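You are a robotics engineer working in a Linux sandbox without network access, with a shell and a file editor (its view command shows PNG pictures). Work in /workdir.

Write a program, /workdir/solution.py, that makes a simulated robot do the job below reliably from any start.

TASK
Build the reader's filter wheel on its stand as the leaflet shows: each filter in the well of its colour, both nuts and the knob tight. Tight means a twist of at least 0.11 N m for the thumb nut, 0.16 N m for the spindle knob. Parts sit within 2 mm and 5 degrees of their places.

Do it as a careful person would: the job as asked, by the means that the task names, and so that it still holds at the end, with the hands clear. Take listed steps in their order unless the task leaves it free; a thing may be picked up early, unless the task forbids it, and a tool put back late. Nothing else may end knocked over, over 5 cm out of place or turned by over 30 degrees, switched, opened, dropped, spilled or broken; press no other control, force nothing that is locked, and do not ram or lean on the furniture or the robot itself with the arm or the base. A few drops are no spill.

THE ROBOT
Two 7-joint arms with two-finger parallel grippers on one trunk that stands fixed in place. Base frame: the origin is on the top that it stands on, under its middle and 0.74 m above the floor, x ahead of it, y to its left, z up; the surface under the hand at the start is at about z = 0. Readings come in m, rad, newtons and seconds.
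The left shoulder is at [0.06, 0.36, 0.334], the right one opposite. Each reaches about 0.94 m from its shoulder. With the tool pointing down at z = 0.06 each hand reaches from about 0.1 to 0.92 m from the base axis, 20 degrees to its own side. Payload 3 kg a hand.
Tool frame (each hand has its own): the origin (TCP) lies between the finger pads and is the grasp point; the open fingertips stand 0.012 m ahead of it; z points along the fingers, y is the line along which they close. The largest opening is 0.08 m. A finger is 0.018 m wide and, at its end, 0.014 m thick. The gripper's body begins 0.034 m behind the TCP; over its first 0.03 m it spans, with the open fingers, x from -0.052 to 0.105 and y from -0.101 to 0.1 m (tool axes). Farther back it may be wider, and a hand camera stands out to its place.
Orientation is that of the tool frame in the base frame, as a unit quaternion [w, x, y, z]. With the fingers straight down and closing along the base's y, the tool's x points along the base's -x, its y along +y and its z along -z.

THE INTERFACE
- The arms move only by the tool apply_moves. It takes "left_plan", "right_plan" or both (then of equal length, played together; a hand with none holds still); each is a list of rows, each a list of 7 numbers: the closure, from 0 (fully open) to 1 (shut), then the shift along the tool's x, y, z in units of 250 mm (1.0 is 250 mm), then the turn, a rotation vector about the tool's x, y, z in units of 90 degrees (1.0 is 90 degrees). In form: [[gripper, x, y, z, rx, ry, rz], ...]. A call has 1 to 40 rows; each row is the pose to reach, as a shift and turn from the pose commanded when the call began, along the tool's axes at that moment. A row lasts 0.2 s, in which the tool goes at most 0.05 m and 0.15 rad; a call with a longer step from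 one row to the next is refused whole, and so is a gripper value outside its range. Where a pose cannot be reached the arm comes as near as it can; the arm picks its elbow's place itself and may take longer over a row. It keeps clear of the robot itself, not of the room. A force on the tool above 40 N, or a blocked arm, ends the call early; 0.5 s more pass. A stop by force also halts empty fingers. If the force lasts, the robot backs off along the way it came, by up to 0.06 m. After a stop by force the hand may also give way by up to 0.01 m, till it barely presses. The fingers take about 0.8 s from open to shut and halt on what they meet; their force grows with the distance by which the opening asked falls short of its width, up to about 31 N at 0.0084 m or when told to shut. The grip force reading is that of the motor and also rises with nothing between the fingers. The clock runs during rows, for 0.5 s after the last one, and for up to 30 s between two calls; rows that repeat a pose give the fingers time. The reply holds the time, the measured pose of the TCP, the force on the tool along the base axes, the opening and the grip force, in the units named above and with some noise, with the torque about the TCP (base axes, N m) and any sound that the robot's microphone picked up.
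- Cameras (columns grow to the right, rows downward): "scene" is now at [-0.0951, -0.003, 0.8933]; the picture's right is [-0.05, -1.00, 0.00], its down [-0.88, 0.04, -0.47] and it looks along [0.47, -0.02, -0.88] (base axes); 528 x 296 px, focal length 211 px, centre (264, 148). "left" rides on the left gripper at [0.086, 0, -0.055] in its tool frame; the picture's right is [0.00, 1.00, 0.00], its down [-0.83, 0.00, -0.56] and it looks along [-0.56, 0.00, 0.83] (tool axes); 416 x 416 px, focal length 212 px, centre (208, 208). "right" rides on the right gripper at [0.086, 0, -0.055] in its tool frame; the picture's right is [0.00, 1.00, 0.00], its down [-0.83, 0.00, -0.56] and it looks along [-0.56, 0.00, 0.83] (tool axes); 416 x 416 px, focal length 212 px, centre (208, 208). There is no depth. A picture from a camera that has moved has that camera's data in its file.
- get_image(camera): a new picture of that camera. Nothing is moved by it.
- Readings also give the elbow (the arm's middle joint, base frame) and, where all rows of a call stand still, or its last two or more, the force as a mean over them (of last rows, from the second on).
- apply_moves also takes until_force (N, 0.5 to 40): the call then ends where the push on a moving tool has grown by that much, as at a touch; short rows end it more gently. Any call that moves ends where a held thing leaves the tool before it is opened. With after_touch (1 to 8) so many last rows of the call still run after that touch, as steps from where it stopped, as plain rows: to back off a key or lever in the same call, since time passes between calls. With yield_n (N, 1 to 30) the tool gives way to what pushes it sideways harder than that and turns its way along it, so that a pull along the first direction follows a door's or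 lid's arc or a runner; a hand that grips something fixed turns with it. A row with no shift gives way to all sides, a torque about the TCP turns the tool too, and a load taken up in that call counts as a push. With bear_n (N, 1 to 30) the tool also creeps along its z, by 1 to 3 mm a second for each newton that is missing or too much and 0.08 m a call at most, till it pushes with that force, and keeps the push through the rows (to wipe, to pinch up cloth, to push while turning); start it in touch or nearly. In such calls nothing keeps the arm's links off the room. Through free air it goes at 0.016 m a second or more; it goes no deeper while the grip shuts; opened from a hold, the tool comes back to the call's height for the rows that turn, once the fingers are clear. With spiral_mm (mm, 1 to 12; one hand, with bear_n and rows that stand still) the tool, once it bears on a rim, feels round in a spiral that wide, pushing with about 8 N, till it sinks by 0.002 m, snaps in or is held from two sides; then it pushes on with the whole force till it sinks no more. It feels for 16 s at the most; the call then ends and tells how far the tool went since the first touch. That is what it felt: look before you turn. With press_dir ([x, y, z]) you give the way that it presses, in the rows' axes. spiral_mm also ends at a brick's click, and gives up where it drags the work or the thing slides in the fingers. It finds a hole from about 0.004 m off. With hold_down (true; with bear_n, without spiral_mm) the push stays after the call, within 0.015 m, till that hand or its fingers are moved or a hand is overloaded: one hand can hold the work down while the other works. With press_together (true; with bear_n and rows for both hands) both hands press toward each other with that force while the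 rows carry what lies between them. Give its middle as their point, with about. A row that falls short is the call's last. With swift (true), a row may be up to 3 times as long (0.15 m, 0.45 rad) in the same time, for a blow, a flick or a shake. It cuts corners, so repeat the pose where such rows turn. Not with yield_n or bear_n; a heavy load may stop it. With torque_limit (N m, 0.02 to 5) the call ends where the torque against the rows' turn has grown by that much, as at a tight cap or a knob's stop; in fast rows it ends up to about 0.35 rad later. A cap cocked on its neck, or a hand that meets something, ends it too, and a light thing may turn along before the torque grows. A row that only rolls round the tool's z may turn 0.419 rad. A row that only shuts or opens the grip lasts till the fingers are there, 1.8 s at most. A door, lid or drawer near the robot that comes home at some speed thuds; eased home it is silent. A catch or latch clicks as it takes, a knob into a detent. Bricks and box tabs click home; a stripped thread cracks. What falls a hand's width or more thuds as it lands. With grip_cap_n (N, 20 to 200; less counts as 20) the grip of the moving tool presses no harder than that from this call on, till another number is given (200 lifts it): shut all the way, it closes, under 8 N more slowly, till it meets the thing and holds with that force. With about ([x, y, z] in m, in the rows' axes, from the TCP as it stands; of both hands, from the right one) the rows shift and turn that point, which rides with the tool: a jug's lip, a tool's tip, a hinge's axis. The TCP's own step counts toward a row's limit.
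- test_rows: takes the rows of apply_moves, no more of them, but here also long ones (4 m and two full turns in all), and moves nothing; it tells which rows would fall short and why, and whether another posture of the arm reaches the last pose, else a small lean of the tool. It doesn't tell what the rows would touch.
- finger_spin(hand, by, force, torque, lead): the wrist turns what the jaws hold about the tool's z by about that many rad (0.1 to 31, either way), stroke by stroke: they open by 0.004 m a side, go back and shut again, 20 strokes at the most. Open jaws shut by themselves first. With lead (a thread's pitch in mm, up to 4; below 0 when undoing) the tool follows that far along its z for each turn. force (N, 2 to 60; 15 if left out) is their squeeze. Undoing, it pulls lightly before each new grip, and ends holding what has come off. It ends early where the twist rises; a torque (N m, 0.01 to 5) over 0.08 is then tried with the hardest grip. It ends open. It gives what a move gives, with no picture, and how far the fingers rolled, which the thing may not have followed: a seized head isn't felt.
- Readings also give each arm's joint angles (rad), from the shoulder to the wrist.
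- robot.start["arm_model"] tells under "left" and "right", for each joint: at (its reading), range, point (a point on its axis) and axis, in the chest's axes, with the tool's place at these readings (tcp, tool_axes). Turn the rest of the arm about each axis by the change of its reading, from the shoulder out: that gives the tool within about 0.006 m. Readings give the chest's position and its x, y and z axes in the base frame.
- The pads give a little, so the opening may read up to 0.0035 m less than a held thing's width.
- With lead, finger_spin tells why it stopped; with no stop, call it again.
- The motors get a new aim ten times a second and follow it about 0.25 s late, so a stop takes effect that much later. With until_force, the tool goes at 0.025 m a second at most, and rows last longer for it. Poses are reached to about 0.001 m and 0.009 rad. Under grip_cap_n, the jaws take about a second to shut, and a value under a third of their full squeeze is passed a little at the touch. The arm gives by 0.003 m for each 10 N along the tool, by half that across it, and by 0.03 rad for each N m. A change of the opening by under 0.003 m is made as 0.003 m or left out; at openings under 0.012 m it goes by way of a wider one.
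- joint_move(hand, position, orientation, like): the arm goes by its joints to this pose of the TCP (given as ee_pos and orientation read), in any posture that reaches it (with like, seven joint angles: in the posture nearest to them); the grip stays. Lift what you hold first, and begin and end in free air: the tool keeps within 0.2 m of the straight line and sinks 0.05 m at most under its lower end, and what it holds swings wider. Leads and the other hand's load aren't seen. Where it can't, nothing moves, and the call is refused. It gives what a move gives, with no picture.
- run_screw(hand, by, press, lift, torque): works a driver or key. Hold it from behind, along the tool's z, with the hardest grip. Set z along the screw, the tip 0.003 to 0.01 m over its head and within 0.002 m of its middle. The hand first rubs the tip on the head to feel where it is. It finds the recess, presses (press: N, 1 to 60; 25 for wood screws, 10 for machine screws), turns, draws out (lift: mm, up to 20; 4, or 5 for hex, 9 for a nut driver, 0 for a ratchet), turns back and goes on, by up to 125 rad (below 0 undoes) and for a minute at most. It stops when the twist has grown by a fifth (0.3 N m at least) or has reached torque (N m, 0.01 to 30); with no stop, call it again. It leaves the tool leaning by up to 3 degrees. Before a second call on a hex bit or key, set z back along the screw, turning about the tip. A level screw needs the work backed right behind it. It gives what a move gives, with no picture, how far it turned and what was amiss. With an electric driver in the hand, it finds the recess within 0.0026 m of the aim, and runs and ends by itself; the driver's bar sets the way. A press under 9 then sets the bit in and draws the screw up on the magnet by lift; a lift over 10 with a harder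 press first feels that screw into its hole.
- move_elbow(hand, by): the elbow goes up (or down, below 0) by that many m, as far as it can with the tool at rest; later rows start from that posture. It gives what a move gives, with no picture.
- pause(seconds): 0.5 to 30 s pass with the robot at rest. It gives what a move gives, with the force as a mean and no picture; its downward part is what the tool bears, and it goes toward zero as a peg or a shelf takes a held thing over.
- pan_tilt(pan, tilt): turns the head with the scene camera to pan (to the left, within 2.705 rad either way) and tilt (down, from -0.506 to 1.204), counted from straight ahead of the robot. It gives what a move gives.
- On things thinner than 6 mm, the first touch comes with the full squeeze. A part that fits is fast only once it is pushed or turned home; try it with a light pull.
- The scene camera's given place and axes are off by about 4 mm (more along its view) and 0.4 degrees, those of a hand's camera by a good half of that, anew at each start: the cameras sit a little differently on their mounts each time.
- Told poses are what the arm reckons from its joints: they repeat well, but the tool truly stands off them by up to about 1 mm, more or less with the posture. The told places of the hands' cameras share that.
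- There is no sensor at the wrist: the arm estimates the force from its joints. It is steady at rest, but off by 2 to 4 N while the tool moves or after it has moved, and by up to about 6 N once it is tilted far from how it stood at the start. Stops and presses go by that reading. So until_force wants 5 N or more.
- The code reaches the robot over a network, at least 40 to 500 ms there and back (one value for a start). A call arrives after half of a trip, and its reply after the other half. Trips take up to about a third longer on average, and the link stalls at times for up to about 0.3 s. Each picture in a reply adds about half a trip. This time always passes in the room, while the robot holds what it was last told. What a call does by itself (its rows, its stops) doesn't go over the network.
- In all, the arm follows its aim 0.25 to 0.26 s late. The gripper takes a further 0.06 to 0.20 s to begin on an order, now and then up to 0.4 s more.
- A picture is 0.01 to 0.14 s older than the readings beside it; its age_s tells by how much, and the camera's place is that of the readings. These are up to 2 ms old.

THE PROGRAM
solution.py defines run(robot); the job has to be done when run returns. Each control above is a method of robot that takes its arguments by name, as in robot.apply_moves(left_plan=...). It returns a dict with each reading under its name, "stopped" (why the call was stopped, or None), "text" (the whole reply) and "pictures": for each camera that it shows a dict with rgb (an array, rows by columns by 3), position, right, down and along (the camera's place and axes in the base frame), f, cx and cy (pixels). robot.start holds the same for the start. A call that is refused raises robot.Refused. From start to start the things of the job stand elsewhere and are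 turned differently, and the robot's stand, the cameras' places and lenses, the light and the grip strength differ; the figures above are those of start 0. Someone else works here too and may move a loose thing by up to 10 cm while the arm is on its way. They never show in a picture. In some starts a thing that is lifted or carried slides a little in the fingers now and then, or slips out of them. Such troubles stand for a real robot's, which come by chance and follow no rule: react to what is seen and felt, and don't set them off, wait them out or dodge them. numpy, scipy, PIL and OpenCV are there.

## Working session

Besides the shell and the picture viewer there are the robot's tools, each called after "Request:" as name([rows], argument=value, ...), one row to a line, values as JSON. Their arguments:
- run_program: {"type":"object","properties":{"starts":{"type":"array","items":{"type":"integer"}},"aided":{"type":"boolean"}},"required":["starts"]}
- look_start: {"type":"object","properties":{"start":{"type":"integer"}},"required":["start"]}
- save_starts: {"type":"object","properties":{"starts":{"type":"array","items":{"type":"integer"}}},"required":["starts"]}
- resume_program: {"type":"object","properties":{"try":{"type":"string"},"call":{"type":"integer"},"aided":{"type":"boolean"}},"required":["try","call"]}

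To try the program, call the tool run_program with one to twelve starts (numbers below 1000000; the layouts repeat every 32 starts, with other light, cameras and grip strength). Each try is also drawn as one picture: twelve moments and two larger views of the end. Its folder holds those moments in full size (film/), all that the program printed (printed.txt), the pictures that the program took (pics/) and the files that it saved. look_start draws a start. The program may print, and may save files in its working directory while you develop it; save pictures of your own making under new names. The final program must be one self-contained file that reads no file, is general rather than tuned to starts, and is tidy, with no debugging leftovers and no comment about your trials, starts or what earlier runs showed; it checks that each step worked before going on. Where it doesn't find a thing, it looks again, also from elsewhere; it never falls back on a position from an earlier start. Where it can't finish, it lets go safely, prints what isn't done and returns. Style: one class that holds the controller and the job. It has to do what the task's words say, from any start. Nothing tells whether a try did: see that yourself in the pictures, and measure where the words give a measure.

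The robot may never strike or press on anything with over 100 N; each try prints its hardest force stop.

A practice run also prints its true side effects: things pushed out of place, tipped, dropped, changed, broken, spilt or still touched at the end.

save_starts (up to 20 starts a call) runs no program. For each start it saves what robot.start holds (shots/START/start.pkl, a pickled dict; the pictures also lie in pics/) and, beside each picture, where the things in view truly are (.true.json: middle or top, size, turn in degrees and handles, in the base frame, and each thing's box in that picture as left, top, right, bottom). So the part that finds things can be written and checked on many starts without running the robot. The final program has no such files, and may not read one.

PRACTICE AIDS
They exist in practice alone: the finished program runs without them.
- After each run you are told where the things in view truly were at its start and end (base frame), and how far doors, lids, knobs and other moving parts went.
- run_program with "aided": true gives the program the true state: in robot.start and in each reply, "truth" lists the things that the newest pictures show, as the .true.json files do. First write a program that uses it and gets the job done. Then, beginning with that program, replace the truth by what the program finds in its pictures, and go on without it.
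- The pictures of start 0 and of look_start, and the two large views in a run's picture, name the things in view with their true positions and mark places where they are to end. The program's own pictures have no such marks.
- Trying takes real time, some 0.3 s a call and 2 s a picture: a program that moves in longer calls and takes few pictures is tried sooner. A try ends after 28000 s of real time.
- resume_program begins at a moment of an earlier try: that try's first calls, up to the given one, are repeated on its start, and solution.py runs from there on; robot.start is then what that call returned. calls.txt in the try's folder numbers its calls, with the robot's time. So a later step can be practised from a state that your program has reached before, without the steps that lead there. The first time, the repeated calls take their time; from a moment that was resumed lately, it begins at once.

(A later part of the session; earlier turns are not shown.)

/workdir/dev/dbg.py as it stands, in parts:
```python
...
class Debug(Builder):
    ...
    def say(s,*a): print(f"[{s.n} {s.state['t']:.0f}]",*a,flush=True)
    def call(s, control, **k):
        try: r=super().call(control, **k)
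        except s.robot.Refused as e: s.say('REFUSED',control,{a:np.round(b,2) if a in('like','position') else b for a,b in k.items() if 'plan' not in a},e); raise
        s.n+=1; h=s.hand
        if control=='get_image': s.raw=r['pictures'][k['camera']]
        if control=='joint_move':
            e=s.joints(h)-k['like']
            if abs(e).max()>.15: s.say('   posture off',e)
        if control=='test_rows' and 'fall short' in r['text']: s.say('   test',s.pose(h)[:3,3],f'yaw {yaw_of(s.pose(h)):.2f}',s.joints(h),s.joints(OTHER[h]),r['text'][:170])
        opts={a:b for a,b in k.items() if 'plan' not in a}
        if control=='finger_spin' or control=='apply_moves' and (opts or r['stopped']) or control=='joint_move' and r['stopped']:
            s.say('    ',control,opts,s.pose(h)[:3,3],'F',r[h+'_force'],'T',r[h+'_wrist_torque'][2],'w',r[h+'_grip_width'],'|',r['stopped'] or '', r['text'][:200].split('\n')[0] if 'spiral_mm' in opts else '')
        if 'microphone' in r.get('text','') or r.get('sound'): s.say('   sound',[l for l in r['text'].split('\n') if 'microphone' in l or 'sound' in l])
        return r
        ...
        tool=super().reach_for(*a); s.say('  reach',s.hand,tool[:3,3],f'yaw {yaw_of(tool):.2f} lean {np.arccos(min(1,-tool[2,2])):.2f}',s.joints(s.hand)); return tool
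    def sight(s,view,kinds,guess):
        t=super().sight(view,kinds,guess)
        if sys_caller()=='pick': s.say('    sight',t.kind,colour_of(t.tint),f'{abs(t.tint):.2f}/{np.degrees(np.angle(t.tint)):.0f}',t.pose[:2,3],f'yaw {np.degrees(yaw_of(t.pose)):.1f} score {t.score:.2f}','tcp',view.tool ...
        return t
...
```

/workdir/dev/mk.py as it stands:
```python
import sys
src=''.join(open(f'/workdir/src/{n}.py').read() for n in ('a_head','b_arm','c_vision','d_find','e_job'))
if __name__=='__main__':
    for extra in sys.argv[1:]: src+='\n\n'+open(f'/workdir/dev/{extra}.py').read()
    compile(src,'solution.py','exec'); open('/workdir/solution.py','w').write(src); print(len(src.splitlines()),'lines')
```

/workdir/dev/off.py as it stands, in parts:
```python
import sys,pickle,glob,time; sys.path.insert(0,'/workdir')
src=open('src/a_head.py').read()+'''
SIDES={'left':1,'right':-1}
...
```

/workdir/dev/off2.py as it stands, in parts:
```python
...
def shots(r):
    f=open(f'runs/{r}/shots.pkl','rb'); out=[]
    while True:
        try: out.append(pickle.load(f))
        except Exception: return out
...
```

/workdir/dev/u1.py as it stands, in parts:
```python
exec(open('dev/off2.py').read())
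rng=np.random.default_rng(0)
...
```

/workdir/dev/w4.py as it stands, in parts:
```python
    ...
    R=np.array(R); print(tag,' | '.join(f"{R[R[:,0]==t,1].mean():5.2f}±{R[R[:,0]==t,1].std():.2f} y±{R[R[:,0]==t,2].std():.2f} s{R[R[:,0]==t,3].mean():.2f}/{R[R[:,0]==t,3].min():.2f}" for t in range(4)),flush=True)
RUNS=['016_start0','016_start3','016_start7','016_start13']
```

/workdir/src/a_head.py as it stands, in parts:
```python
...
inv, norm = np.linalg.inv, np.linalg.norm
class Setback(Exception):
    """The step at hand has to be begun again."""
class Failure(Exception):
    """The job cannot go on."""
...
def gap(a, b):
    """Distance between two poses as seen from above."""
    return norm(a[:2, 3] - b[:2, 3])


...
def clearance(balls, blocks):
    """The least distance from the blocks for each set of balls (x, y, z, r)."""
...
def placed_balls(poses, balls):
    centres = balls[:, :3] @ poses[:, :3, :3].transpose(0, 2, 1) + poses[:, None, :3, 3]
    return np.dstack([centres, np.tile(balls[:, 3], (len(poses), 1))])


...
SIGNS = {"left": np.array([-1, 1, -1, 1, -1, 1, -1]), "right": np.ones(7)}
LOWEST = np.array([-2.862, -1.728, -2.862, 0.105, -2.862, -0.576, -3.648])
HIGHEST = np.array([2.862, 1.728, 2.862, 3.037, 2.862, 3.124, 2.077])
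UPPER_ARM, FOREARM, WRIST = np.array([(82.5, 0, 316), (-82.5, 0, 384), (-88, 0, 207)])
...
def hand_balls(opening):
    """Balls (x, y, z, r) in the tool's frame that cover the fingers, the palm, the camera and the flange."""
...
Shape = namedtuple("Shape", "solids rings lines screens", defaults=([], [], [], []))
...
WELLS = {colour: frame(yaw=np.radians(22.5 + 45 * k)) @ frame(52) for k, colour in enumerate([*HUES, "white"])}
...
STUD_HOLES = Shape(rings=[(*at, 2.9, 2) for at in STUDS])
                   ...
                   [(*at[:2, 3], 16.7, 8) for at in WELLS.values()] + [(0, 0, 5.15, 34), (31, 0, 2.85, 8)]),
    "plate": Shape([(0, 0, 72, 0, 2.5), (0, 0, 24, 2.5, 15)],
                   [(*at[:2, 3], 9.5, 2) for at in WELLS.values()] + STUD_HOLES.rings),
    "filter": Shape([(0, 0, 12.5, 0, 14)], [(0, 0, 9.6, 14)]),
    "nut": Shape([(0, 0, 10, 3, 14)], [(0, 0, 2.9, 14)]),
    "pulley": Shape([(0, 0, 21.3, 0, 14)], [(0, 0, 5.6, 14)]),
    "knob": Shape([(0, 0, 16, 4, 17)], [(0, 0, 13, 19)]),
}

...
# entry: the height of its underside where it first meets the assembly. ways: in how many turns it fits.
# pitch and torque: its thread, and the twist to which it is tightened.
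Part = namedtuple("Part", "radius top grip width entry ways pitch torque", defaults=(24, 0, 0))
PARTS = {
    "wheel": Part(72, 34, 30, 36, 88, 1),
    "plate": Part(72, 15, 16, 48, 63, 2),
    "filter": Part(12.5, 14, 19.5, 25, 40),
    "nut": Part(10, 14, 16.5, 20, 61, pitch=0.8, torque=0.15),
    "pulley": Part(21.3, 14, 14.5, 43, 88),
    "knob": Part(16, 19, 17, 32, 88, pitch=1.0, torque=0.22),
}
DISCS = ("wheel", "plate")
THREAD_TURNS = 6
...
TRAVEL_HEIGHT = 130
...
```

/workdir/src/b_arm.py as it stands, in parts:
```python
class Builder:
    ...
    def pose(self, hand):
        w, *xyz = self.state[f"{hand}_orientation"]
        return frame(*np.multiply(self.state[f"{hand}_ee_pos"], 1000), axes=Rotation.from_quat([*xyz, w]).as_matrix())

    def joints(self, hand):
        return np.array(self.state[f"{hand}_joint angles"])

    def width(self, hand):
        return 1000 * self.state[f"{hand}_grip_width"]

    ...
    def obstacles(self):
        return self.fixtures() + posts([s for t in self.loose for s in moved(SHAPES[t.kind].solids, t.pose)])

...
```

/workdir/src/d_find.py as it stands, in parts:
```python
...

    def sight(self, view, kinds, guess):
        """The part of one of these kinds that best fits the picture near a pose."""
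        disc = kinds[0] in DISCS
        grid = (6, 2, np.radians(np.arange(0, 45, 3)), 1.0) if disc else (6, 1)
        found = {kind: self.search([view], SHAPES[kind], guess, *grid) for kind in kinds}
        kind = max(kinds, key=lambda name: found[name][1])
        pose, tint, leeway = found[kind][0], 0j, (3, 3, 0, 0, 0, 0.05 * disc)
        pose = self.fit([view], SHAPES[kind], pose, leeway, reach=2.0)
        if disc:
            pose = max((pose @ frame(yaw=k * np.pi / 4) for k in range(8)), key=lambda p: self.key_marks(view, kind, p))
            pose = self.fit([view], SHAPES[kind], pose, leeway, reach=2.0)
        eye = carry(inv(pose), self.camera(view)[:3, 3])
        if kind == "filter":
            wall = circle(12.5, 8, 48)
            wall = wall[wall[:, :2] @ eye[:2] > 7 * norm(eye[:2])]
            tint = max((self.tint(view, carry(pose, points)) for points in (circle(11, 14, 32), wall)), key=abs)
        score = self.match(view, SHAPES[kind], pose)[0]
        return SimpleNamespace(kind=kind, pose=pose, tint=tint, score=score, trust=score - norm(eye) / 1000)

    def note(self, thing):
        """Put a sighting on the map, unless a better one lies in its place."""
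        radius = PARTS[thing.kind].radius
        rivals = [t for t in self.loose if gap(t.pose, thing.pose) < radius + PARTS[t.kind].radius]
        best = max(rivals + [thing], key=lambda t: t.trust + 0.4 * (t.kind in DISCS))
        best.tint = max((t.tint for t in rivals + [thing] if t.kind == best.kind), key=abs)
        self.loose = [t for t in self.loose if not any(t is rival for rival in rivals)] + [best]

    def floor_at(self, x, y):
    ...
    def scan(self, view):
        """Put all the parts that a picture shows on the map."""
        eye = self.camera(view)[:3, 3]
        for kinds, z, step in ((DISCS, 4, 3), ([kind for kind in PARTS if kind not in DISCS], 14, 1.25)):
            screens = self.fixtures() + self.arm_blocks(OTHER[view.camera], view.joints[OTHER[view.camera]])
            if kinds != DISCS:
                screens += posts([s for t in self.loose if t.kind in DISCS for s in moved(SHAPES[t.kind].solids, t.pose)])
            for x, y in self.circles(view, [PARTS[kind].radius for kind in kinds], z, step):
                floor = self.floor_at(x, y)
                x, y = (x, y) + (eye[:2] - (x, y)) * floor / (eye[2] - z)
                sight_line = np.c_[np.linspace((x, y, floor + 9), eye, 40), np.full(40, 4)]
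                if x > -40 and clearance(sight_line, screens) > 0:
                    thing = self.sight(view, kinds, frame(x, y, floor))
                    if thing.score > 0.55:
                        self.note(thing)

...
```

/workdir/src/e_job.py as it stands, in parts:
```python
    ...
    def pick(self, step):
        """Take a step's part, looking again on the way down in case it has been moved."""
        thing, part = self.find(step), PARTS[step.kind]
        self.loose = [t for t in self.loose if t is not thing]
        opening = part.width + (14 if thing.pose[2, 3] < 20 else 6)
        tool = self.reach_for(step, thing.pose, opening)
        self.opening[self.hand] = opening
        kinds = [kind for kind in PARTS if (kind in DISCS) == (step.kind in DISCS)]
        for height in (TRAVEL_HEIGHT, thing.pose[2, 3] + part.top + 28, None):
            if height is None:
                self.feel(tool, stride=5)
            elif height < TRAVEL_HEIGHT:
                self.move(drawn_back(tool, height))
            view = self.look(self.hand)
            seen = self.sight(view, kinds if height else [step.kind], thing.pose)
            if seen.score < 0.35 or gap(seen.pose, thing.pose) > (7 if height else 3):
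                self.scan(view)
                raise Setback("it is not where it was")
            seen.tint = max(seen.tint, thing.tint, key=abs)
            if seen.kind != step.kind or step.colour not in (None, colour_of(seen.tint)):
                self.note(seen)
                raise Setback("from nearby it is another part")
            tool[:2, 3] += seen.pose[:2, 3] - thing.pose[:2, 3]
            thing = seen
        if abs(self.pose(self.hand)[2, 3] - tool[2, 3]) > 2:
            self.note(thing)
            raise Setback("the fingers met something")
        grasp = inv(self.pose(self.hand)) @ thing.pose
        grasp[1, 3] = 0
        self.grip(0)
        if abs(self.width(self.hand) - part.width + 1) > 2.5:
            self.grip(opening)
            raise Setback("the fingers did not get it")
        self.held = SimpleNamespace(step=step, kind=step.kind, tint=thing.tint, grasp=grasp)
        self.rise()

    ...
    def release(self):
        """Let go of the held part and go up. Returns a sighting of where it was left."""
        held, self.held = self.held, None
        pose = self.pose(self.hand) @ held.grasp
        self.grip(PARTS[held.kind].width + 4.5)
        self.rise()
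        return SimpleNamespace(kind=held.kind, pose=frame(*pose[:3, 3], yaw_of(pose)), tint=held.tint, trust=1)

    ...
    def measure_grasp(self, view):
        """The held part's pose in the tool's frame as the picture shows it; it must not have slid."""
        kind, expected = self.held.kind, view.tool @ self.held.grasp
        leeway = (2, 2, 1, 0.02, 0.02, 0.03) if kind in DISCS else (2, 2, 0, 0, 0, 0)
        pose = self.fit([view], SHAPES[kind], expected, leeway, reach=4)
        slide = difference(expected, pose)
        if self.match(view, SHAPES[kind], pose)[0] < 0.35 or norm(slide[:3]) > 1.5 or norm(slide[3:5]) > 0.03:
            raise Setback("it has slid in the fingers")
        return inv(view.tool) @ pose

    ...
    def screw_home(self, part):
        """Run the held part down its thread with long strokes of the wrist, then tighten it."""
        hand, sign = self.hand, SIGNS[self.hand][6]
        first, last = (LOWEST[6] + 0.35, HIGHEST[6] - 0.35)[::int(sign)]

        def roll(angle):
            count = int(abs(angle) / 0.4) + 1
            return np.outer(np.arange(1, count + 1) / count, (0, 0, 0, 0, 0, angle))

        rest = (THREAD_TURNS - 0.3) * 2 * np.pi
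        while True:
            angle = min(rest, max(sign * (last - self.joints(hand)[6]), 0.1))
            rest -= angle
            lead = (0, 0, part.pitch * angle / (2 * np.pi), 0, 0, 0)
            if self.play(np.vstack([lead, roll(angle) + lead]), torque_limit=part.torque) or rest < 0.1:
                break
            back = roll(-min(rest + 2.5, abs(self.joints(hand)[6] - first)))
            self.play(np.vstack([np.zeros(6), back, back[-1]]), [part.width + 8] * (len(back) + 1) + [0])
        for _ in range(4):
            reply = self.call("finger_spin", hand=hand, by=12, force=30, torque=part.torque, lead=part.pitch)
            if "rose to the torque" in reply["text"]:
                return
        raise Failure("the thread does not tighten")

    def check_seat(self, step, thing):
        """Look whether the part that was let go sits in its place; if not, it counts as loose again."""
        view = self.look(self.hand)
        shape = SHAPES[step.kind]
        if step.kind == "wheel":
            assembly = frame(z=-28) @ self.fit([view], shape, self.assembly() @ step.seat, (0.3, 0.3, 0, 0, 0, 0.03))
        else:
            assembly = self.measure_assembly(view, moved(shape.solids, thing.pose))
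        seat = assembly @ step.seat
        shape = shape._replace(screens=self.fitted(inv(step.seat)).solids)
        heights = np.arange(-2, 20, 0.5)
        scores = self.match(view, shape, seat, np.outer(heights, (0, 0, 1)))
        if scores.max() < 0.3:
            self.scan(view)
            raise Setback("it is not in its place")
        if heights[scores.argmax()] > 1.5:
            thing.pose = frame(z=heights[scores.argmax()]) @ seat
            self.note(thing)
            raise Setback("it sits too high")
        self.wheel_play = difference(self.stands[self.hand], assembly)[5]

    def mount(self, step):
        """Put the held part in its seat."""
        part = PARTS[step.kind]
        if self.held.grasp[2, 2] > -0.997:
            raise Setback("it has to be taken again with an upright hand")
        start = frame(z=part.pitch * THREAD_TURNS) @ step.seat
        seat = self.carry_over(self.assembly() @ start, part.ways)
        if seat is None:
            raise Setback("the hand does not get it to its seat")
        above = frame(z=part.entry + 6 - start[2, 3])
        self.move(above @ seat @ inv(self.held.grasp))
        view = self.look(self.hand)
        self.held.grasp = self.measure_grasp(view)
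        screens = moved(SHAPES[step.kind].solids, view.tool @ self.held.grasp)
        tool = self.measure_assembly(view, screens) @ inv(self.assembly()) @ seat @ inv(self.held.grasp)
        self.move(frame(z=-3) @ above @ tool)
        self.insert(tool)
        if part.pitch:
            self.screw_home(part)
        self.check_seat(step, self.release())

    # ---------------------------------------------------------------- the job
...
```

```bash
cd /workdir && python3 - <<'E'
exec(open('dev/off2.py').read())
st=shots('016_start13')[-1]['state']; print({k:st[k] for k in st if 'roll' in k or 'stroke' in k or 'allow' in k or 'taken' in k})
p='src/a_head.py'; s=open(p).read()
s=s.replace('''    "plate": Shape([(0, 0, 72, 0, 2.5), (0, 0, 24, 2.5, 15)],
                   [(*at[:2, 3], 9.5, 2) for at in WELLS.values()] + STUD_HOLES.rings),
    "filter": Shape([(0, 0, 12.5, 0, 14)], [(0, 0, 9.6, 14)]),
    "nut": Shape([(0, 0, 10, 3, 14)], [(0, 0, 2.9, 14)]),
    "pulley": Shape([(0, 0, 21.3, 0, 14)], [(0, 0, 5.6, 14)]),
    "knob": Shape([(0, 0, 16, 4, 17)], [(0, 0, 13, 19)]),
''','''    "plate": Shape([(0, 0, 72, 0, 3), (0, 0, 23.7, 3, 15.2)],
                   [(*at[:2, 3], 9.2, 2) for at in WELLS.values()] + STUD_HOLES.rings + [(0, 0, 18.6, 15.2)]),
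    "filter": Shape([(0, 0, 12.4, 1, 14)], [(0, 0, 9.6, 14.2)]),
    "nut": Shape([(0, 0, 10, 3.8, 14.3)], [(0, 0, 2.9, 14.3)]),
    "pulley": Shape([(0, 0, 21.2, 0, 14)], [(0, 0, 5.6, 14)]),
    "knob": Shape([(0, 0, 15.6, 5.5, 16.5)], [(0, 0, 13, 19)]),
''')
s=s.replace('"plate": Part(72, 15, 16, 48, 63, 2)','"plate": Part(72, 15, 17.5, 48, 63, 2)')
s=s.replace("pitch=0.8, torque=0.15)","pitch=0.8, torque=0.11)").replace("pitch=1.0, torque=0.22)","pitch=1.0, torque=0.16)")
s=s.replace("# pitch and torque: its thread, and the twist to which it is tightened.","# pitch and torque: its thread, and the least twist (N m) at which it counts as tight.")
s=s.replace("LOWEST = np.array([-2.862, -1.728, -2.862, 0.105, -2.862, -0.576, -3.648])","LOWEST = np.array([-2.862, -1.728, -2.862, 0.105, -1.9, -0.576, -3.648])")
s=s.replace("HIGHEST = np.array([2.862, 1.728, 2.862, 3.037, 2.862, 3.124, 2.077])","HIGHEST = np.array([2.862, 1.728, 2.862, 3.037, 1.9, 3.124, 2.077])")
s=s.replace("LOWEST = np","# The ranges of the joints; the forearm is kept from turning over.\nLOWEST = np")
open(p,'w').write(s)

p='src/d_find.py'; s=open(p).read()
s=s.replace('''    def sight(self, view, kinds, guess):
        """The part of one of these kinds that best fits the picture near a pose."""
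        disc = kinds[0] in DISCS
        grid = (6, 2, np.radians(np.arange(0, 45, 3)), 1.0) if disc else (6, 1)
''','''    def sight(self, view, kinds, guess, turn_known=False):
        """The part of one of these kinds that best fits the picture near a pose."""
        disc = kinds[0] in DISCS
        grid = (6, 2, np.radians(np.arange(-21, 22, 3)), 1.0) if disc else (6, 1)
''')
s=s.replace("        if disc:\n            pose = max(","        if disc and not turn_known:\n            pose = max(")
s=s.replace('''    def note(self, thing):
        """Put a sighting on the map, unless a better one lies in its place."""
        radius = PARTS[thing.kind].radius
        rivals = [t for t in self.loose if gap(t.pose, thing.pose) < radius + PARTS[t.kind].radius]
        best = max(rivals + [thing], key=lambda t: t.trust + 0.4 * (t.kind in DISCS))
        best.tint = max((t.tint for t in rivals + [thing] if t.kind == best.kind), key=abs)
        self.loose = [t for t in self.loose if not any(t is rival for rival in rivals)] + [best]
''','''    def forget(self, thing):
        """Take all that lies in a thing's place off the map, and return it."""
        apart = [gap(t.pose, thing.pose) > PARTS[thing.kind].radius + PARTS[t.kind].radius - 3 for t in self.loose]
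        there = [t for t, stays in zip(self.loose, apart) if not stays]
        self.loose = [t for t, stays in zip(self.loose, apart) if stays]
        return there

    def note(self, thing):
        """Put a sighting on the map, unless a better one lies in its place."""
        rivals = self.forget(thing) + [thing]
        best = max(rivals, key=lambda t: t.trust + 0.4 * (t.kind in DISCS))
        best.tint = max((t.tint for t in rivals if t.kind == best.kind), key=abs)
        self.loose.append(best)
''')
open(p,'w').write(s)

p='src/e_job.py'; s=open(p).read()
s=s.replace("        self.loose = [t for t in self.loose if t is not thing]\n","        self.forget(thing)\n")
s=s.replace("seen = self.sight(view, kinds if height else [step.kind], thing.pose)","seen = self.sight(view, kinds if height else [step.kind], thing.pose, height != TRAVEL_HEIGHT)")
s=s.replace('''            thing = seen
''','''            thing = seen
            if height == TRAVEL_HEIGHT:
                self.scan(view)
                self.forget(thing)
                if clearance(placed_balls(tool[None], hand_balls(opening)), self.obstacles()) < 0.5:
                    self.note(thing)
                    raise Setback("something is in the way")
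''')
s=s.replace("or norm(slide[:3]) > 1.5 or norm(slide[3:5]) > 0.03:","or norm(slide[:3]) > 3 or norm(slide[3:5]) > 0.03:")
s=s.replace("torque_limit=part.torque) or rest < 0.1:","torque_limit=0.4) or rest < 0.1:")
a=s.index("        for _ in range(4):\n            reply = self.call(\"finger_spin\""); b=s.index("    def check_seat")
s=s[:a]+'''        self.tighten(part, bottom)

    def tighten(self, part, bottom):
        """Turn on until a fresh grip meets the twist at once. Past the bottom, where fingers slip, ask for less."""
        slips = 0
        for _ in range(9):
            past = self.pose(self.hand)[2, 3] < bottom - 0.5
            reply = self.call("finger_spin", hand=self.hand, by=8, force=30, lead=0.01 if past else part.pitch,
                              torque=part.torque * (1.13 if slips > 1 else 1.3))
            if "rose to the torque" not in reply["text"]:
                slips += past
            elif float(reply["fingers rolled"]) < 0.3:
                return True
        return False

'''+s[b:]
s=s.replace('''        rest = (THREAD_TURNS - 0.3) * 2 * np.pi
''','''        rest, bottom = (THREAD_TURNS - 0.3) * 2 * np.pi, self.pose(hand)[2, 3] - THREAD_TURNS * part.pitch
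''').replace("        self.tighten(part, bottom)\n","        return self.tighten(part, bottom)\n")
s=s.replace('''        if part.pitch:
            self.screw_home(part)
        self.check_seat(step, self.release())
''','''        fast = not part.pitch or self.screw_home(part)
        thing = self.release()
        self.check_seat(step, thing)
        if not fast:
            self.note(thing)
            raise Setback("it does not get tight")
''')
s=s.replace('''        self.held = SimpleNamespace(step=step, kind=step.kind, tint=thing.tint, grasp=grasp)
''','''        if part.pitch and thing.pose[2, 3] > 20:
            self.unscrew(part)
        self.held = SimpleNamespace(step=step, kind=step.kind, tint=thing.tint, grasp=grasp)
''')
s=s.replace('''    def check_seat(''','''    def unscrew(self, part):
        """Take a part that has gone on badly off its thread again."""
        for _ in range(3):
            self.call("finger_spin", hand=self.hand, by=-20, force=30, lead=-part.pitch)
            if self.width(self.hand) < part.width + 2:
                return
        raise Failure("it does not come off its thread again")

    def check_seat(''')
open(p,'w').write(s)
p='dev/dbg.py'; s=open(p).read()
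s=s.replace("def sight(s,view,kinds,guess):\n        t=super().sight(view,kinds,guess)","def sight(s,view,*a):\n        t=super().sight(view,*a)")
s=s.replace("r[h+'_grip_width'],'|',","r[h+'_grip_width'],r.get('fingers rolled',''),'|',")
s=s.replace("s.say('REFUSED',control,{a:np.round(b,2) if a in('like','position') else b for a,b in k.items() if 'plan' not in a},e)","s.say('REFUSED',control,s.joints(s.hand),[np.round(b,2) for a,b in k.items() if a in('like','position')],e)")
s=s.replace("        if control=='joint_move':\n            e=s.joints(h)-k['like']\n            if abs(e).max()>.15:","        if control=='joint_move':\n            e=s.joints(h)-k['like']\n            if abs(e).max()>.4:")
open(p,'w').write(s)
E
python3 dev/mk.py dbg; python3 dev/u1.py 2>&1 | tail -30 | cut -c1-220
```

```text
{"left joints allow a turn about the tool's z of": [2.967, -3.316], "right joints allow a turn about the tool's z of": [3.316, -2.269], 'taken': '', 'fingers rolled': 3.927, 'strokes': 4}
1154 lines
[580.62 254.06 338.09] [0.5805, 0.2545, 0.3379] [-0.03 -0.55  0.    2.51  0.    1.18 -0.03]
[ 475.43 -294.54  310.66] [0.4757, -0.2945, 0.3102] [-0.03 -0.55  0.    2.51  0.    1.18 -0.03]
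1 23.7s teal:0.83/2 white:0.88/4 red:0.83/4 blue:0.89/3 green:0.86/2 violet:0.92/1 orange:0.91/1 yellow:0.93/1 knob:0.84/1 nut:0.89/2 nut:0.87/1 plate:0.77/2/y90 pulley:0.84/2 wheel:0.80/2/y-90
2 23.8s red:0.89/1 yellow:0.90/1 violet:0.93/1 teal:0.92/1 green:0.93/0 orange:0.94/2 blue:0.97/0 white:0.93/2 knob:0.87/0 nut:0.97/1 nut:0.84/0 plate:0.84/2/y-91 pulley:0.92/0 wheel:0.77/1/y-90
3 23.6s teal:0.85/1 blue:0.84/2 white:0.91/1 violet:0.93/1 yellow:0.93/1 orange:0.96/1 green:0.91/1 red:0.95/1 knob:0.83/1 nut:0.81/1 nut:0.96/1 plate:0.81/1/y90 pulley:0.75/2 wheel:0.70/1/y-90
4 20.8s yellow:0.87/0 green:0.85/1 red:0.91/0 violet:0.90/1 teal:0.84/1 blue:0.88/1 white:0.90/1 orange:0.94/1 knob:0.77/1 nut:0.96/0 nut:0.87/1 plate:0.71/1/y90 pulley:0.74/1 wheel:0.75/1/y-90
5 22.5s yellow:0.83/1 orange:0.91/1 violet:0.79/1 green:0.82/0 blue:0.85/2 white:0.86/1 red:0.96/2 teal:0.93/1 knob:0.87/2 nut:0.85/1 nut:0.96/1 plate:0.89/1/y-90 pulley:0.94/1 wheel:0.88/0/y-91
6 25.9s violet:0.75/2 green:0.79/1 white:0.92/1 yellow:0.92/2 blue:0.93/2 orange:0.87/1 red:0.94/1 teal:0.95/2 knob:0.83/0 nut:0.71/2 nut:0.91/1 plate:0.84/1/y-90 pulley:0.93/0 wheel:0.66/2/y-90
7 24.2s orange:0.91/1 green:0.83/1 blue:0.88/1 yellow:0.90/1 white:0.92/0 violet:0.88/2 red:0.87/1 teal:0.88/1 knob:0.84/1 nut:0.79/1 nut:0.94/1 plate:0.84/1/y-90 pulley:0.64/1 wheel:0.79/2/y-90
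     FALSE filter blue [ 569. -205.    0.] 0.57 0.09 25 optical filter
8 21.2s orange:0.85/2 red:0.90/1 blue:0.85/0 green:0.92/1 violet:0.92/1 teal:0.85/1 yellow:0.95/1 white:0.92/1 knob:0.83/1 nut:0.77/1 nut:0.88/0 plate:0.86/2/y90 pulley:0.88/2 wheel:0.74/1/y-90
9 17.5s blue:0.85/1 yellow:0.91/1 red:0.87/1 orange:0.92/1 green:0.88/1 violet:0.86/1 teal:0.92/1 white:0.88/1 knob:0.84/1 nut:0.75/1 nut:0.82/1 plate:0.71/1/y-90 pulley:0.97/1 wheel:0.73/0/y-91
11 19.1s violet:0.79/1 teal:0.83/0 yellow:0.86/1 red:0.94/0 green:0.86/0 blue:0.93/1 white:0.86/1 orange:0.95/1 knob:0.79/2 nut:0.73/1 nut:0.89/0 plate:0.79/1/y90 pulley:0.65/1 wheel:0.85/1/y-91
13 23.9s orange:0.90/1 blue:0.94/3 green:0.83/1 teal:0.90/3 violet:0.94/1 white:0.86/1 yellow:0.90/2 red:0.94/2 knob:0.88/0 nut:0.91/2 nut:0.94/2 plate:0.79/2/y89 pulley:0.69/0 wheel:0.86/1/y-90
     FALSE filter red [ 452. -292.    0.] 0.57 0.18 25 optical filter
14 20.8s green:0.88/2 violet:0.87/1 blue:0.86/1 orange:0.95/1 red:0.92/1 teal:0.95/1 white:0.91/1 yellow:0.97/1 knob:0.87/1 nut:0.75/1 nut:0.91/1 plate:0.86/2/y91 pulley:0.80/1 wheel:0.76/1/y-90
```

```bash
cd /workdir && sed -i 's/if thing.score > 0.55:/if thing.score > 0.58:/' src/d_find.py && python3 dev/mk.py dbg
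```

```text
1154 lines
```

Request:
run_program(starts=[5,6,4,14], aided=true)

```text
start 5: the program ran to its end; ended at 759 s after 503 calls; force stops 0; side effects: none; picture: runs/017_start5/film.png
truly, at the start (base frame, m): filter wheel middle [0.315, 0.283, 0.017], turned 165.0 degrees; optical filter middle [0.407, -0.162, 0.007], turned 109.0 degrees; optical filter middle [0.431, -0.287, 0.007], turned -60.0 degrees; optical filter middle [0.102, -0.131, 0.007], turned 153.0 degrees; optical filter middle [0.356, 0.162, 0.007], turned 156.0 degrees; optical filter middle [0.016, -0.122, 0.007], turned 4.0 degrees; optical filter middle [0.105, -0.234, 0.007], turned 134.0 degrees; optical filter middle [0.292, -0.251, 0.007], turned 166.0 degrees; optical filter middle [0.369, 0.033, 0.007], turned 117.0 degrees; retaining plate middle [0.223, 0.555, 0.008], turned 8.0 degrees; drive pulley middle [0.365, -0.235, 0.007], turned -80.0 degrees; thumb nut middle [0.368, -0.068, 0.007], turned 43.0 degrees; spindle knob middle [0.347, -0.118, 0.01], turned -17.0 degrees; leaflet middle [0.534, 0.095, 0.133], turned -90.0 degrees
truly, at the end (base frame, m): filter wheel middle [0.23, 0.095, 0.045], turned -89.0 degrees; retaining plate middle [0.229, 0.095, 0.053], turned 91.0 degrees; drive pulley middle [0.365, -0.235, 0.007], turned -80.0 degrees; spindle knob middle [0.347, -0.118, 0.01], turned -17.0 degrees; leaflet middle [0.534, 0.095, 0.133], turned -90.0 degrees
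2] T -0.03 w 0.0342  |  
[461 698]     sight nut white 0.00/0 [89.65 17.68] yaw -0.0 score 0.00 tcp [93.1 21.8 18.8]
thumb nut 2: it is not where it was; trying again.
[462 700] == thumb nut 2
[466 707]   reach left [93.32 21.81 18.5 ] yaw -0.00 lean 0.65 [0.2  0.07 0.81 2.62 0.62 0.94 0.53]
[467 707]     sight nut white 0.00/0 [84.64 21.83] yaw -0.0 score 0.92 tcp [178.1  21.4 130. ]
[469 710]     sight nut white 0.00/0 [84.2  21.94] yaw -0.0 score 0.97 tcp [110.6  22.6  42. ]
[470 712]      apply_moves {'until_force': 15} [92.8 21.2 18.9] F [1.0, 2.3, -0.9] T 0.23 w 0.0342  |  
[471 712]     sight nut white 0.00/0 [82.64 27.82] yaw -0.0 score 0.04 tcp [92.8 21.2 18.9]
thumb nut 2: it is not where it was; trying again.
[472 714] == thumb nut 2
[476 721]   reach left [93.25 21.88 18.5 ] yaw 0.00 lean 0.65 [0.14 0.08 0.88 2.62 0.61 0.94 0.54]
[477 721]     sight nut white 0.00/0 [84.53 22.18] yaw -0.0 score 0.92 tcp [177.6  22.1 130.1]
[479 723]     sight nut white 0.00/0 [84.33 22.26] yaw -0.0 score 0.97 tcp [111.5  22.   41.9]
[480 725]      apply_moves {'until_force': 15} [93.  22.2 18.1] F [1.2, 2.8, 0.1] T 0.13 w 0.0342  |  
[481 725]     sight nut white 0.00/0 [89.41 20.94] yaw -0.0 score 0.05 tcp [93.  22.2 18.1]
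thumb nut 2: it is not where it was; trying again.
[482 727] == thumb nut 2
[486 735]   reach left [93.07 21.98 18.5 ] yaw -0.00 lean 0.65 [0.17 0.07 0.85 2.62 0.62 0.94 0.54]
[487 735]     sight nut white 0.00/0 [84.48 22.32] yaw -0.0 score 0.92 tcp [177.4  21.9 129.9]
[489 738]     sight nut white 0.00/0 [84.31 22.02] yaw -0.0 score 0.97 tcp [111.6  23.4  42.1]
[490 740]      apply_moves {'until_force': 15} [93.1 21.6 19. ] F [-0.1, 1.5, 0.4] T 0.08 w 0.0342  |  
[491 740]     sight nut white 0.00/0 [79.01 16.07] yaw -0.0 score 0.05 tcp [93.1 21.6 19. ]
thumb nut 2: it is not where it was; trying again.
[492 742] == thumb nut 2
[496 750]   reach left [93.17 21.92 18.5 ] yaw 0.00 lean 0.65 [0.18 0.07 0.84 2.62 0.62 0.94 0.54]
[497 750]     sight nut white 0.00/0 [84.64 22.21] yaw 0.0 score 0.93 tcp [178.4  21.9 130. ]
[499 752]     sight nut white 0.00/0 [84.3  22.26] yaw 0.0 score 0.96 tcp [110.1  22.5  42. ]
[500 754]      apply_moves {'until_force': 15} [93.7 21.7 18.4] F [1.5, 0.9, -0.6] T -0.02 w 0.0342  |  
[501 754]     sight nut white 0.00/0 [81.54 28.14] yaw 0.0 score 0.07 tcp [93.7 21.7 18.4]
thumb nut 2: it is not where it was; trying again.
Stopped: thumb nut 2 failed 12 times. Not done: thumb nut 2, drive pulley, spindle knob.

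start 6: the program ran to its end; ended at 1009 s after 671 calls; force stops 0; side effects: none; picture: runs/017_start6/film.png
truly, at the start (base frame, m): filter wheel middle [0.143, 0.202, 0.017], turned 56.0 degrees; optical filter middle [0.357, -0.343, 0.007], turned -46.0 degrees; optical filter middle [0.219, -0.358, 0.007], turned -29.0 degrees; optical filter middle [0.353, -0.181, 0.007], turned -168.0 degrees; optical filter middle [0.379, 0.113, 0.007], turned -143.0 degrees; optical filter middle [0.441, -0.173, 0.007], turned 58.0 degrees; optical filter middle [0.094, -0.06, 0.007], turned 128.0 degrees; retaining plate middle [0.426, 0.383, 0.008], turned -6.0 degrees; drive pulley middle [0.375, -0.244, 0.007], turned -173.0 degrees; thumb nut middle [0.401, -0.113, 0.007], turned -150.0 degrees; spindle knob middle [0.439, -0.289, 0.01], turned -179.0 degrees; leaflet middle [0.584, -0.005, 0.133], turned -90.0 degrees; filter holder middle [0.255, -0.23, 0.004], turned -90.0 degrees
truly, at the end (base frame, m): filter wheel middle [0.28, -0.005, 0.045], turned -90.0 degrees; optical filter middle [0.26, -0.053, 0.038], turned -180.0 degrees; optical filter middle [0.232, -0.025, 0.038], turned 162.0 degrees; retaining plate middle [0.28, -0.005, 0.053], turned -90.0 degrees; drive pulley middle [0.375, -0.244, 0.007], turned -173.0 degrees; thumb nut middle [0.071, -0.251, 0.007], turned 146.0 degrees; spindle knob middle [0.439, -0.289, 0.01], turned -179.0 degrees; filter holder middle [0.255, -0.23, 0.004], turned -90.0 degrees
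63  0.28 -1.58] [-0.04 -0.55  0.01  2.51  0.01  1.18 -0.03] left hand would fall short: row 4, 5 (row 4: the arm would meet the robot's body; short by 0.019 m and 0.0 rad; no clear posture reaches the last pose from here)
[650 976]    test [ 104.1 -218.   130.5] yaw -2.36 [ 1.18  0.36  0.31  2.24  0.48  0.36 -1.34] [-0.04 -0.55  0.01  2.51  0.01  1.18 -0.03] left hand would fall short: row 2, 3, 4, 5 (row 2: the arm would meet the robot's body; short by 0.009 m and 0.0 rad; no clear posture reaches the last pose from here)
[652 978]    test [  95.6 -210.7  129.6] yaw -2.09 [ 0.51  0.57  0.89  2.29 -0.68  0.28 -0.19] [-0.04 -0.55  0.01  2.51  0.01  1.18 -0.03] left hand would fall short: row 2, 3, 4, 5 (row 2: the arm would meet the robot's body; short by 0.006 m and 0.0 rad; no clear posture reaches the last pose from here; it
[655 982]    test [ 181.8 -186.5  130.2] yaw 0.52 [0.28 0.61 0.93 2.23 0.64 0.55 1.08] [-0.04 -0.55  0.01  2.51  0.01  1.18 -0.03] left hand would fall short: row 5 (row 5: the arm would meet the robot's body; short by 0.033 m and 0.0 rad; no clear posture reaches the last pose from here; it does wit
[658 987]    test [  89.8 -184.5  130.3] yaw -1.83 [ 0.74  0.43  0.56  2.38 -1.16 -0.07  0.55] [-0.04 -0.55  0.01  2.51  0.01  1.18 -0.03] left hand would fall short: row 5 (row 5: the arm would meet the robot's body; short by 0.028 m and 0.0 rad; no clear posture reaches the last pose from here; it does wit
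[662 994]    test [ 135.7 -140.5  129.8] yaw 1.05 [-0.47  0.62  1.5   2.69 -0.45  1.34  0.57] [-0.02 -0.55  0.    2.51  0.    1.18 -0.02] right hand would fall short: row 5 (row 5: the arm would meet the robot's body; short by 0.024 m and 0.0 rad; no clear posture reaches the last pose from here; it does wi
[666 1002]    test [ 182.  -186.9  129.8] yaw 0.52 [ 0.02  0.92  1.15  2.26 -0.04  0.45  1.54] [-0.03 -0.55  0.    2.51  0.    1.18 -0.03] left hand would fall short: row 5 (row 5: the arm would meet the robot's body; short by 0.032 m and 0.0 rad; no clear posture reaches the last pose from here; it does wit
[669 1006]    test [ 120.5 -202.2  130. ] yaw 0.79 [0.93 0.37 0.52 2.3  0.78 0.32 1.46] [-0.03 -0.55  0.    2.51  0.    1.18 -0.03] left hand would fall short: row 4, 5 (row 4: the arm would meet the robot's body; short by 0.025 m and 0.0 rad; no clear posture reaches the last pose from here)
thumb nut 2: no hand gets at it; trying again.
Stopped: thumb nut 2 failed 12 times. Not done: thumb nut 2, drive pulley, spindle knob.

start 4: the program ran to its end; ended at 937 s after 512 calls; force stops 0; side effects: none; picture: runs/017_start4/film.png
truly, at the start (base frame, m): filter wheel middle [0.175, 0.114, 0.017], turned -34.0 degrees; optical filter middle [0.455, -0.184, 0.007], turned -64.0 degrees; optical filter middle [0.456, -0.291, 0.007], turned 46.0 degrees; optical filter middle [0.45, -0.372, 0.007], turned 69.0 degrees; optical filter middle [0.395, -0.311, 0.007], turned -42.0 degrees; optical filter middle [0.328, -0.482, 0.007], turned -132.0 degrees; optical filter middle [0.579, -0.406, 0.007], turned 111.0 degrees; optical filter middle [0.492, -0.133, 0.007], turned -140.0 degrees; retaining plate middle [0.382, 0.345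, 0.008], turned -178.0 degrees; drive pulley middle [0.18, -0.274, 0.007], turned 76.0 degrees; thumb nut middle [0.283, -0.406, 0.007], turned 46.0 degrees; leaflet middle [0.631, -0.047, 0.133], turned -90.0 degrees; filter holder middle [0.305, -0.28, 0.004], turned -90.0 degrees
truly, at the end (base frame, m): filter wheel middle [0.33, -0.055, 0.045], turned -91.0 degrees; optical filter middle [0.282, -0.035, 0.038], turned -73.0 degrees; optical filter middle [0.31, -0.007, 0.038], turned 98.0 degrees; optical filter middle [0.35, -0.007, 0.038], turned 122.0 degrees; optical filter middle [0.378, -0.035, 0.038], turned -5.0 degrees; optical filter middle [0.378, -0.075, 0.038], turned 8.0 degrees; optical filter middle [0.349, -0.103, 0.038], turned 70.0 degrees; optical filter middle [0.309, -0.103, 0.038], turned 170.0 degrees; optical filter middle [0.282, -0.075, 0.038], turned -168.0 degrees; retaining plate middle [0.33, -0.055, 0.053], turned 90.0 degrees; drive pulley middle [0.33, -0.055, 0.069], turned 45.0 degrees; thumb nut middle [0.331, 0.008, 0.055], turned -72.0 degrees; thumb nut middle [0.329, -0.118, 0.055], turned 138.0 degrees; spindle knob middle [0.33, -0.055, 0.086], turned 143.0 degrees; filter holder middle [0.305, -0.28, 0.004], turned -90.0 degrees
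nd; trying again.
[474 812]      apply_moves {'until_force': 15} [ 397.3 -451.9   19.1] F [0.2, -0.1, 1.0] T 0.22 w 0.0307  |  
[476 816] == spindle knob
[478 819]   reach right [ 390.14 -449.97   17.  ] yaw -0.00 lean 0.00 [-0.25 -0.16 -0.02  2.91 -0.    0.4  -0.26]
[479 819]     sight knob white 0.00/0 [ 391.33 -450.43] yaw -0.3 score 0.71 tcp [ 389.9 -450.   129.8]
[481 821]     sight knob white 0.00/0 [ 391.17 -450.3 ] yaw -0.3 score 0.78 tcp [ 391.4 -450.3   46.9]
[482 823]      apply_moves {'until_force': 15} [ 391.2 -450.5   16.8] F [0.3, -0.3, 2.1] T 0.06 w 0.0458  |  
[483 823]     sight knob white 0.00/0 [ 390.85 -450.37] yaw -0.3 score 0.64 tcp [ 391.2 -450.5   16.8]
[489 831]     grasp [ 0.32  0.   16.8 ] w 30.700000000000003 [-0.91  0.62 -0.  ] [-0.  0.  0.] 0.65 [-1.02  0.67  0.08] [-0.27 -0.02  0.  ] 0.65
[489 831]     assembly [ 0.33  0.13 -0.64]
[490 832]     insert [330.34 -55.56  99.31] now [-0.83  0.17 -9.2   4.85  0.8  -2.36]
[491 834]      apply_moves {'until_force': 15} [330.1 -55.7  99.4] F [-1.7, -0.2, 2.9] T 0.1 w 0.0307  |  
[492 836]      apply_moves {'torque_limit': 0.4} [329.8 -54.8  99. ] F [-6.0, 0.6, 4.5] T 0.26 w 0.0307  |  
[494 844]      apply_moves {'torque_limit': 0.4} [330.8 -55.6  97. ] F [-1.0, 0.3, 1.9] T 0.14 w 0.031  |  
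[496 853]      apply_moves {'torque_limit': 0.4} [330.8 -55.6  96.2] F [-1.8, 3.2, 1.8] T 0.08 w 0.031  |  
[498 861]      apply_moves {'torque_limit': 0.4} [330.9 -55.5  95. ] F [-1.4, -1.1, 1.5] T 0.12 w 0.0307  |  
[500 869]      apply_moves {'torque_limit': 0.4} [330.7 -55.6  95. ] F [-1.1, 1.0, 4.1] T 0.19 w 0.0304  |  
[502 878]      apply_moves {'torque_limit': 0.4} [330.4 -55.4  94.3] F [-0.6, 3.8, 2.8] T -0.02 w 0.031  |  
[504 887]      apply_moves {'torque_limit': 0.4} [330.2 -55.2  92.9] F [-1.9, 4.4, 1.0] T 0.08 w 0.031  |  
[506 895]      apply_moves {'torque_limit': 0.4} [330.4 -55.2  92.1] F [-1.7, 3.8, 0.4] T -0.02 w 0.0304  |  
[507 919]      finger_spin {'hand': 'right', 'by': 8, 'force': 30, 'lead': 0.01, 'torque': 0.20800000000000002} [330.  -54.8  91.4] F [-0.4, -0.6, 1.1] T 0.07 w 0.0476 1.658 | the twist at the wrist rose to the torque asked for 
[508 931]      finger_spin {'hand': 'right', 'by': 8, 'force': 30, 'lead': 0.01, 'torque': 0.20800000000000002} [330.  -54.7  91.2] F [-0.4, 0.1, -0.2] T 0.05 w 0.0476 0.0 | the twist at the wrist rose to the torque asked for 
[511 934]     assembly [ 0.41  0.04 -0.56]
[511 934]     seat [0. 0. 0.] 0.61
The filter wheel is built.

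start 14: the program ran to its end; ended at 743 s after 414 calls; force stops 0; side effects: none; picture: runs/017_start14/film.png
truly, at the start (base frame, m): filter wheel middle [0.157, 0.205, 0.017], turned -157.0 degrees; optical filter middle [0.132, 0.033, 0.007], turned 44.0 degrees; optical filter middle [0.466, -0.313, 0.007], turned -17.0 degrees; optical filter middle [0.164, -0.173, 0.007], turned 171.0 degrees; optical filter middle [0.437, -0.081, 0.007], turned 6.0 degrees; optical filter middle [0.559, -0.354, 0.007], turned -158.0 degrees; optical filter middle [0.188, 0.069, 0.007], turned 68.0 degrees; optical filter middle [0.527, -0.214, 0.007], turned -159.0 degrees; optical filter middle [0.437, -0.267, 0.007], turned -91.0 degrees; retaining plate middle [0.317, 0.438, 0.008], turned 173.0 degrees; drive pulley middle [0.08, -0.05, 0.007], turned 103.0 degrees; spindle knob middle [0.465, -0.204, 0.01], turned -174.0 degrees; leaflet middle [0.591, 0.093, 0.133], turned -91.0 degrees; filter holder middle [0.305, -0.18, 0.004], turned -90.0 degrees
truly, at the end (base frame, m): filter wheel middle [0.33, 0.045, 0.045], turned -90.0 degrees; optical filter middle [0.283, 0.065, 0.038], turned -84.0 degrees; optical filter middle [0.311, 0.093, 0.038], turned 6.0 degrees; optical filter middle [0.351, 0.093, 0.038], turned -106.0 degrees; optical filter middle [0.379, 0.064, 0.038], turned 30.0 degrees; optical filter middle [0.378, 0.024, 0.038], turned -106.0 degrees; optical filter middle [0.35, -0.003, 0.038], turned 29.0 degrees; optical filter middle [0.31, -0.003, 0.038], turned -92.0 degrees; optical filter middle [0.282, 0.025, 0.038], turned -54.0 degrees; retaining plate middle [0.33, 0.045, 0.053], turned 90.0 degrees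; drive pulley middle [0.33, 0.045, 0.069], turned 118.0 degrees; thumb nut middle [0.33, -0.018, 0.055], turned 154.0 degrees; thumb nut middle [0.331, 0.108, 0.055], turned -39.0 degrees; spindle knob middle [0.33, 0.045, 0.086], turned -175.0 degrees; leaflet middle [0.591, 0.093, 0.133], turned -91.0 degrees; filter holder middle [0.305, -0.18, 0.004], turned -90.0 degrees
 -0.42]
[371 631]     seat [0.  0.  0.5] 0.71
[371 631] == spindle knob
[374 636]   reach right [ 464.89 -203.93   17.  ] yaw 1.05 lean 0.00 [ 0.26  0.06  0.11  2.62 -0.01  0.47 -0.68]
[375 636]     sight knob white 0.00/0 [ 464.92 -203.8 ] yaw 0.0 score 0.85 tcp [ 464.8 -204.3  130.2]
[377 639]     sight knob white 0.00/0 [ 464.84 -203.68] yaw 0.0 score 0.70 tcp [ 464.8 -204.    46.6]
[378 641]      apply_moves {'until_force': 15} [ 465.  -203.6   17.3] F [-1.1, -0.1, 0.2] T 0.03 w 0.0464  |  
[379 641]     sight knob white 0.00/0 [ 465.07 -203.53] yaw 0.0 score 0.67 tcp [ 465.  -203.6   17.3]
[385 648]     grasp [-0.18  0.   17.3 ] w 31.0 [-0.26 -0.17 -0.  ] [ 0. -0.  0.] 0.68 [ 0.45 -0.23 -0.45] [0.27 0.38 0.  ] 0.69
[385 648]     assembly [-0.24  0.03 -0.35]
[386 649]     insert [329.76  44.42  99.8 ] now [ 0.32 -0.59 -9.1   3.47  2.    4.95]
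[387 650]      apply_moves {'until_force': 15} [329.9  44.8  99.7] F [-0.4, 0.9, 4.6] T 0.09 w 0.031  |  
[388 652]      apply_moves {'torque_limit': 0.4} [329.9  45.1  99.4] F [-2.0, 2.4, 3.5] T 0.07 w 0.031  |  
[390 660]      apply_moves {'torque_limit': 0.4} [329.6  45.   98.4] F [-0.5, 2.6, 1.1] T 0.26 w 0.031  |  
[392 667]      apply_moves {'torque_limit': 0.4} [330.8  44.8  97.6] F [1.9, 1.5, -0.2] T -0.03 w 0.031  |  
[394 675]      apply_moves {'torque_limit': 0.4} [330.2  45.2  96.6] F [-1.4, 1.7, 1.6] T 0.09 w 0.0312  |  
[396 682]      apply_moves {'torque_limit': 0.4} [330.5  44.6  96.4] F [2.5, 1.6, -0.1] T 0.16 w 0.0312  |  
[398 690]      apply_moves {'torque_limit': 0.4} [330.5  44.9  95.2] F [2.0, 2.2, -0.2] T 0.07 w 0.0312  |  
[400 697]      apply_moves {'torque_limit': 0.4} [330.5  44.8  94.8] F [3.1, 2.0, -0.2] T -0.01 w 0.0312  |  
[402 705]      apply_moves {'torque_limit': 0.4} [330.   45.1  94.1] F [-0.9, 1.3, 0.1] T 0.03 w 0.031  |  
[404 711]      apply_moves {'torque_limit': 0.4} [330.   45.2  93.7] F [-1.6, 1.4, -0.5] T 0.15 w 0.031  |  
[405 726]      finger_spin {'hand': 'right', 'by': 8, 'force': 30, 'lead': 1.0, 'torque': 0.20800000000000002} [330.1  44.9  93.3] F [0.1, 1.0, -0.1] T 0.08 w 0.0475 1.501 | the twist at the wrist rose to the torque asked for 
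[406 738]      finger_spin {'hand': 'right', 'by': 8, 'force': 30, 'lead': 1.0, 'torque': 0.20800000000000002} [330.1  45.   93.1] F [0.6, 1.0, 0.1] T 0.16 w 0.0475 0.0 | the twist at the wrist rose to the torque asked for 
[409 740]     assembly [-0.23  0.07 -0.47]
[409 740]     seat [0. 0. 0.] 0.52
The filter wheel is built.
```

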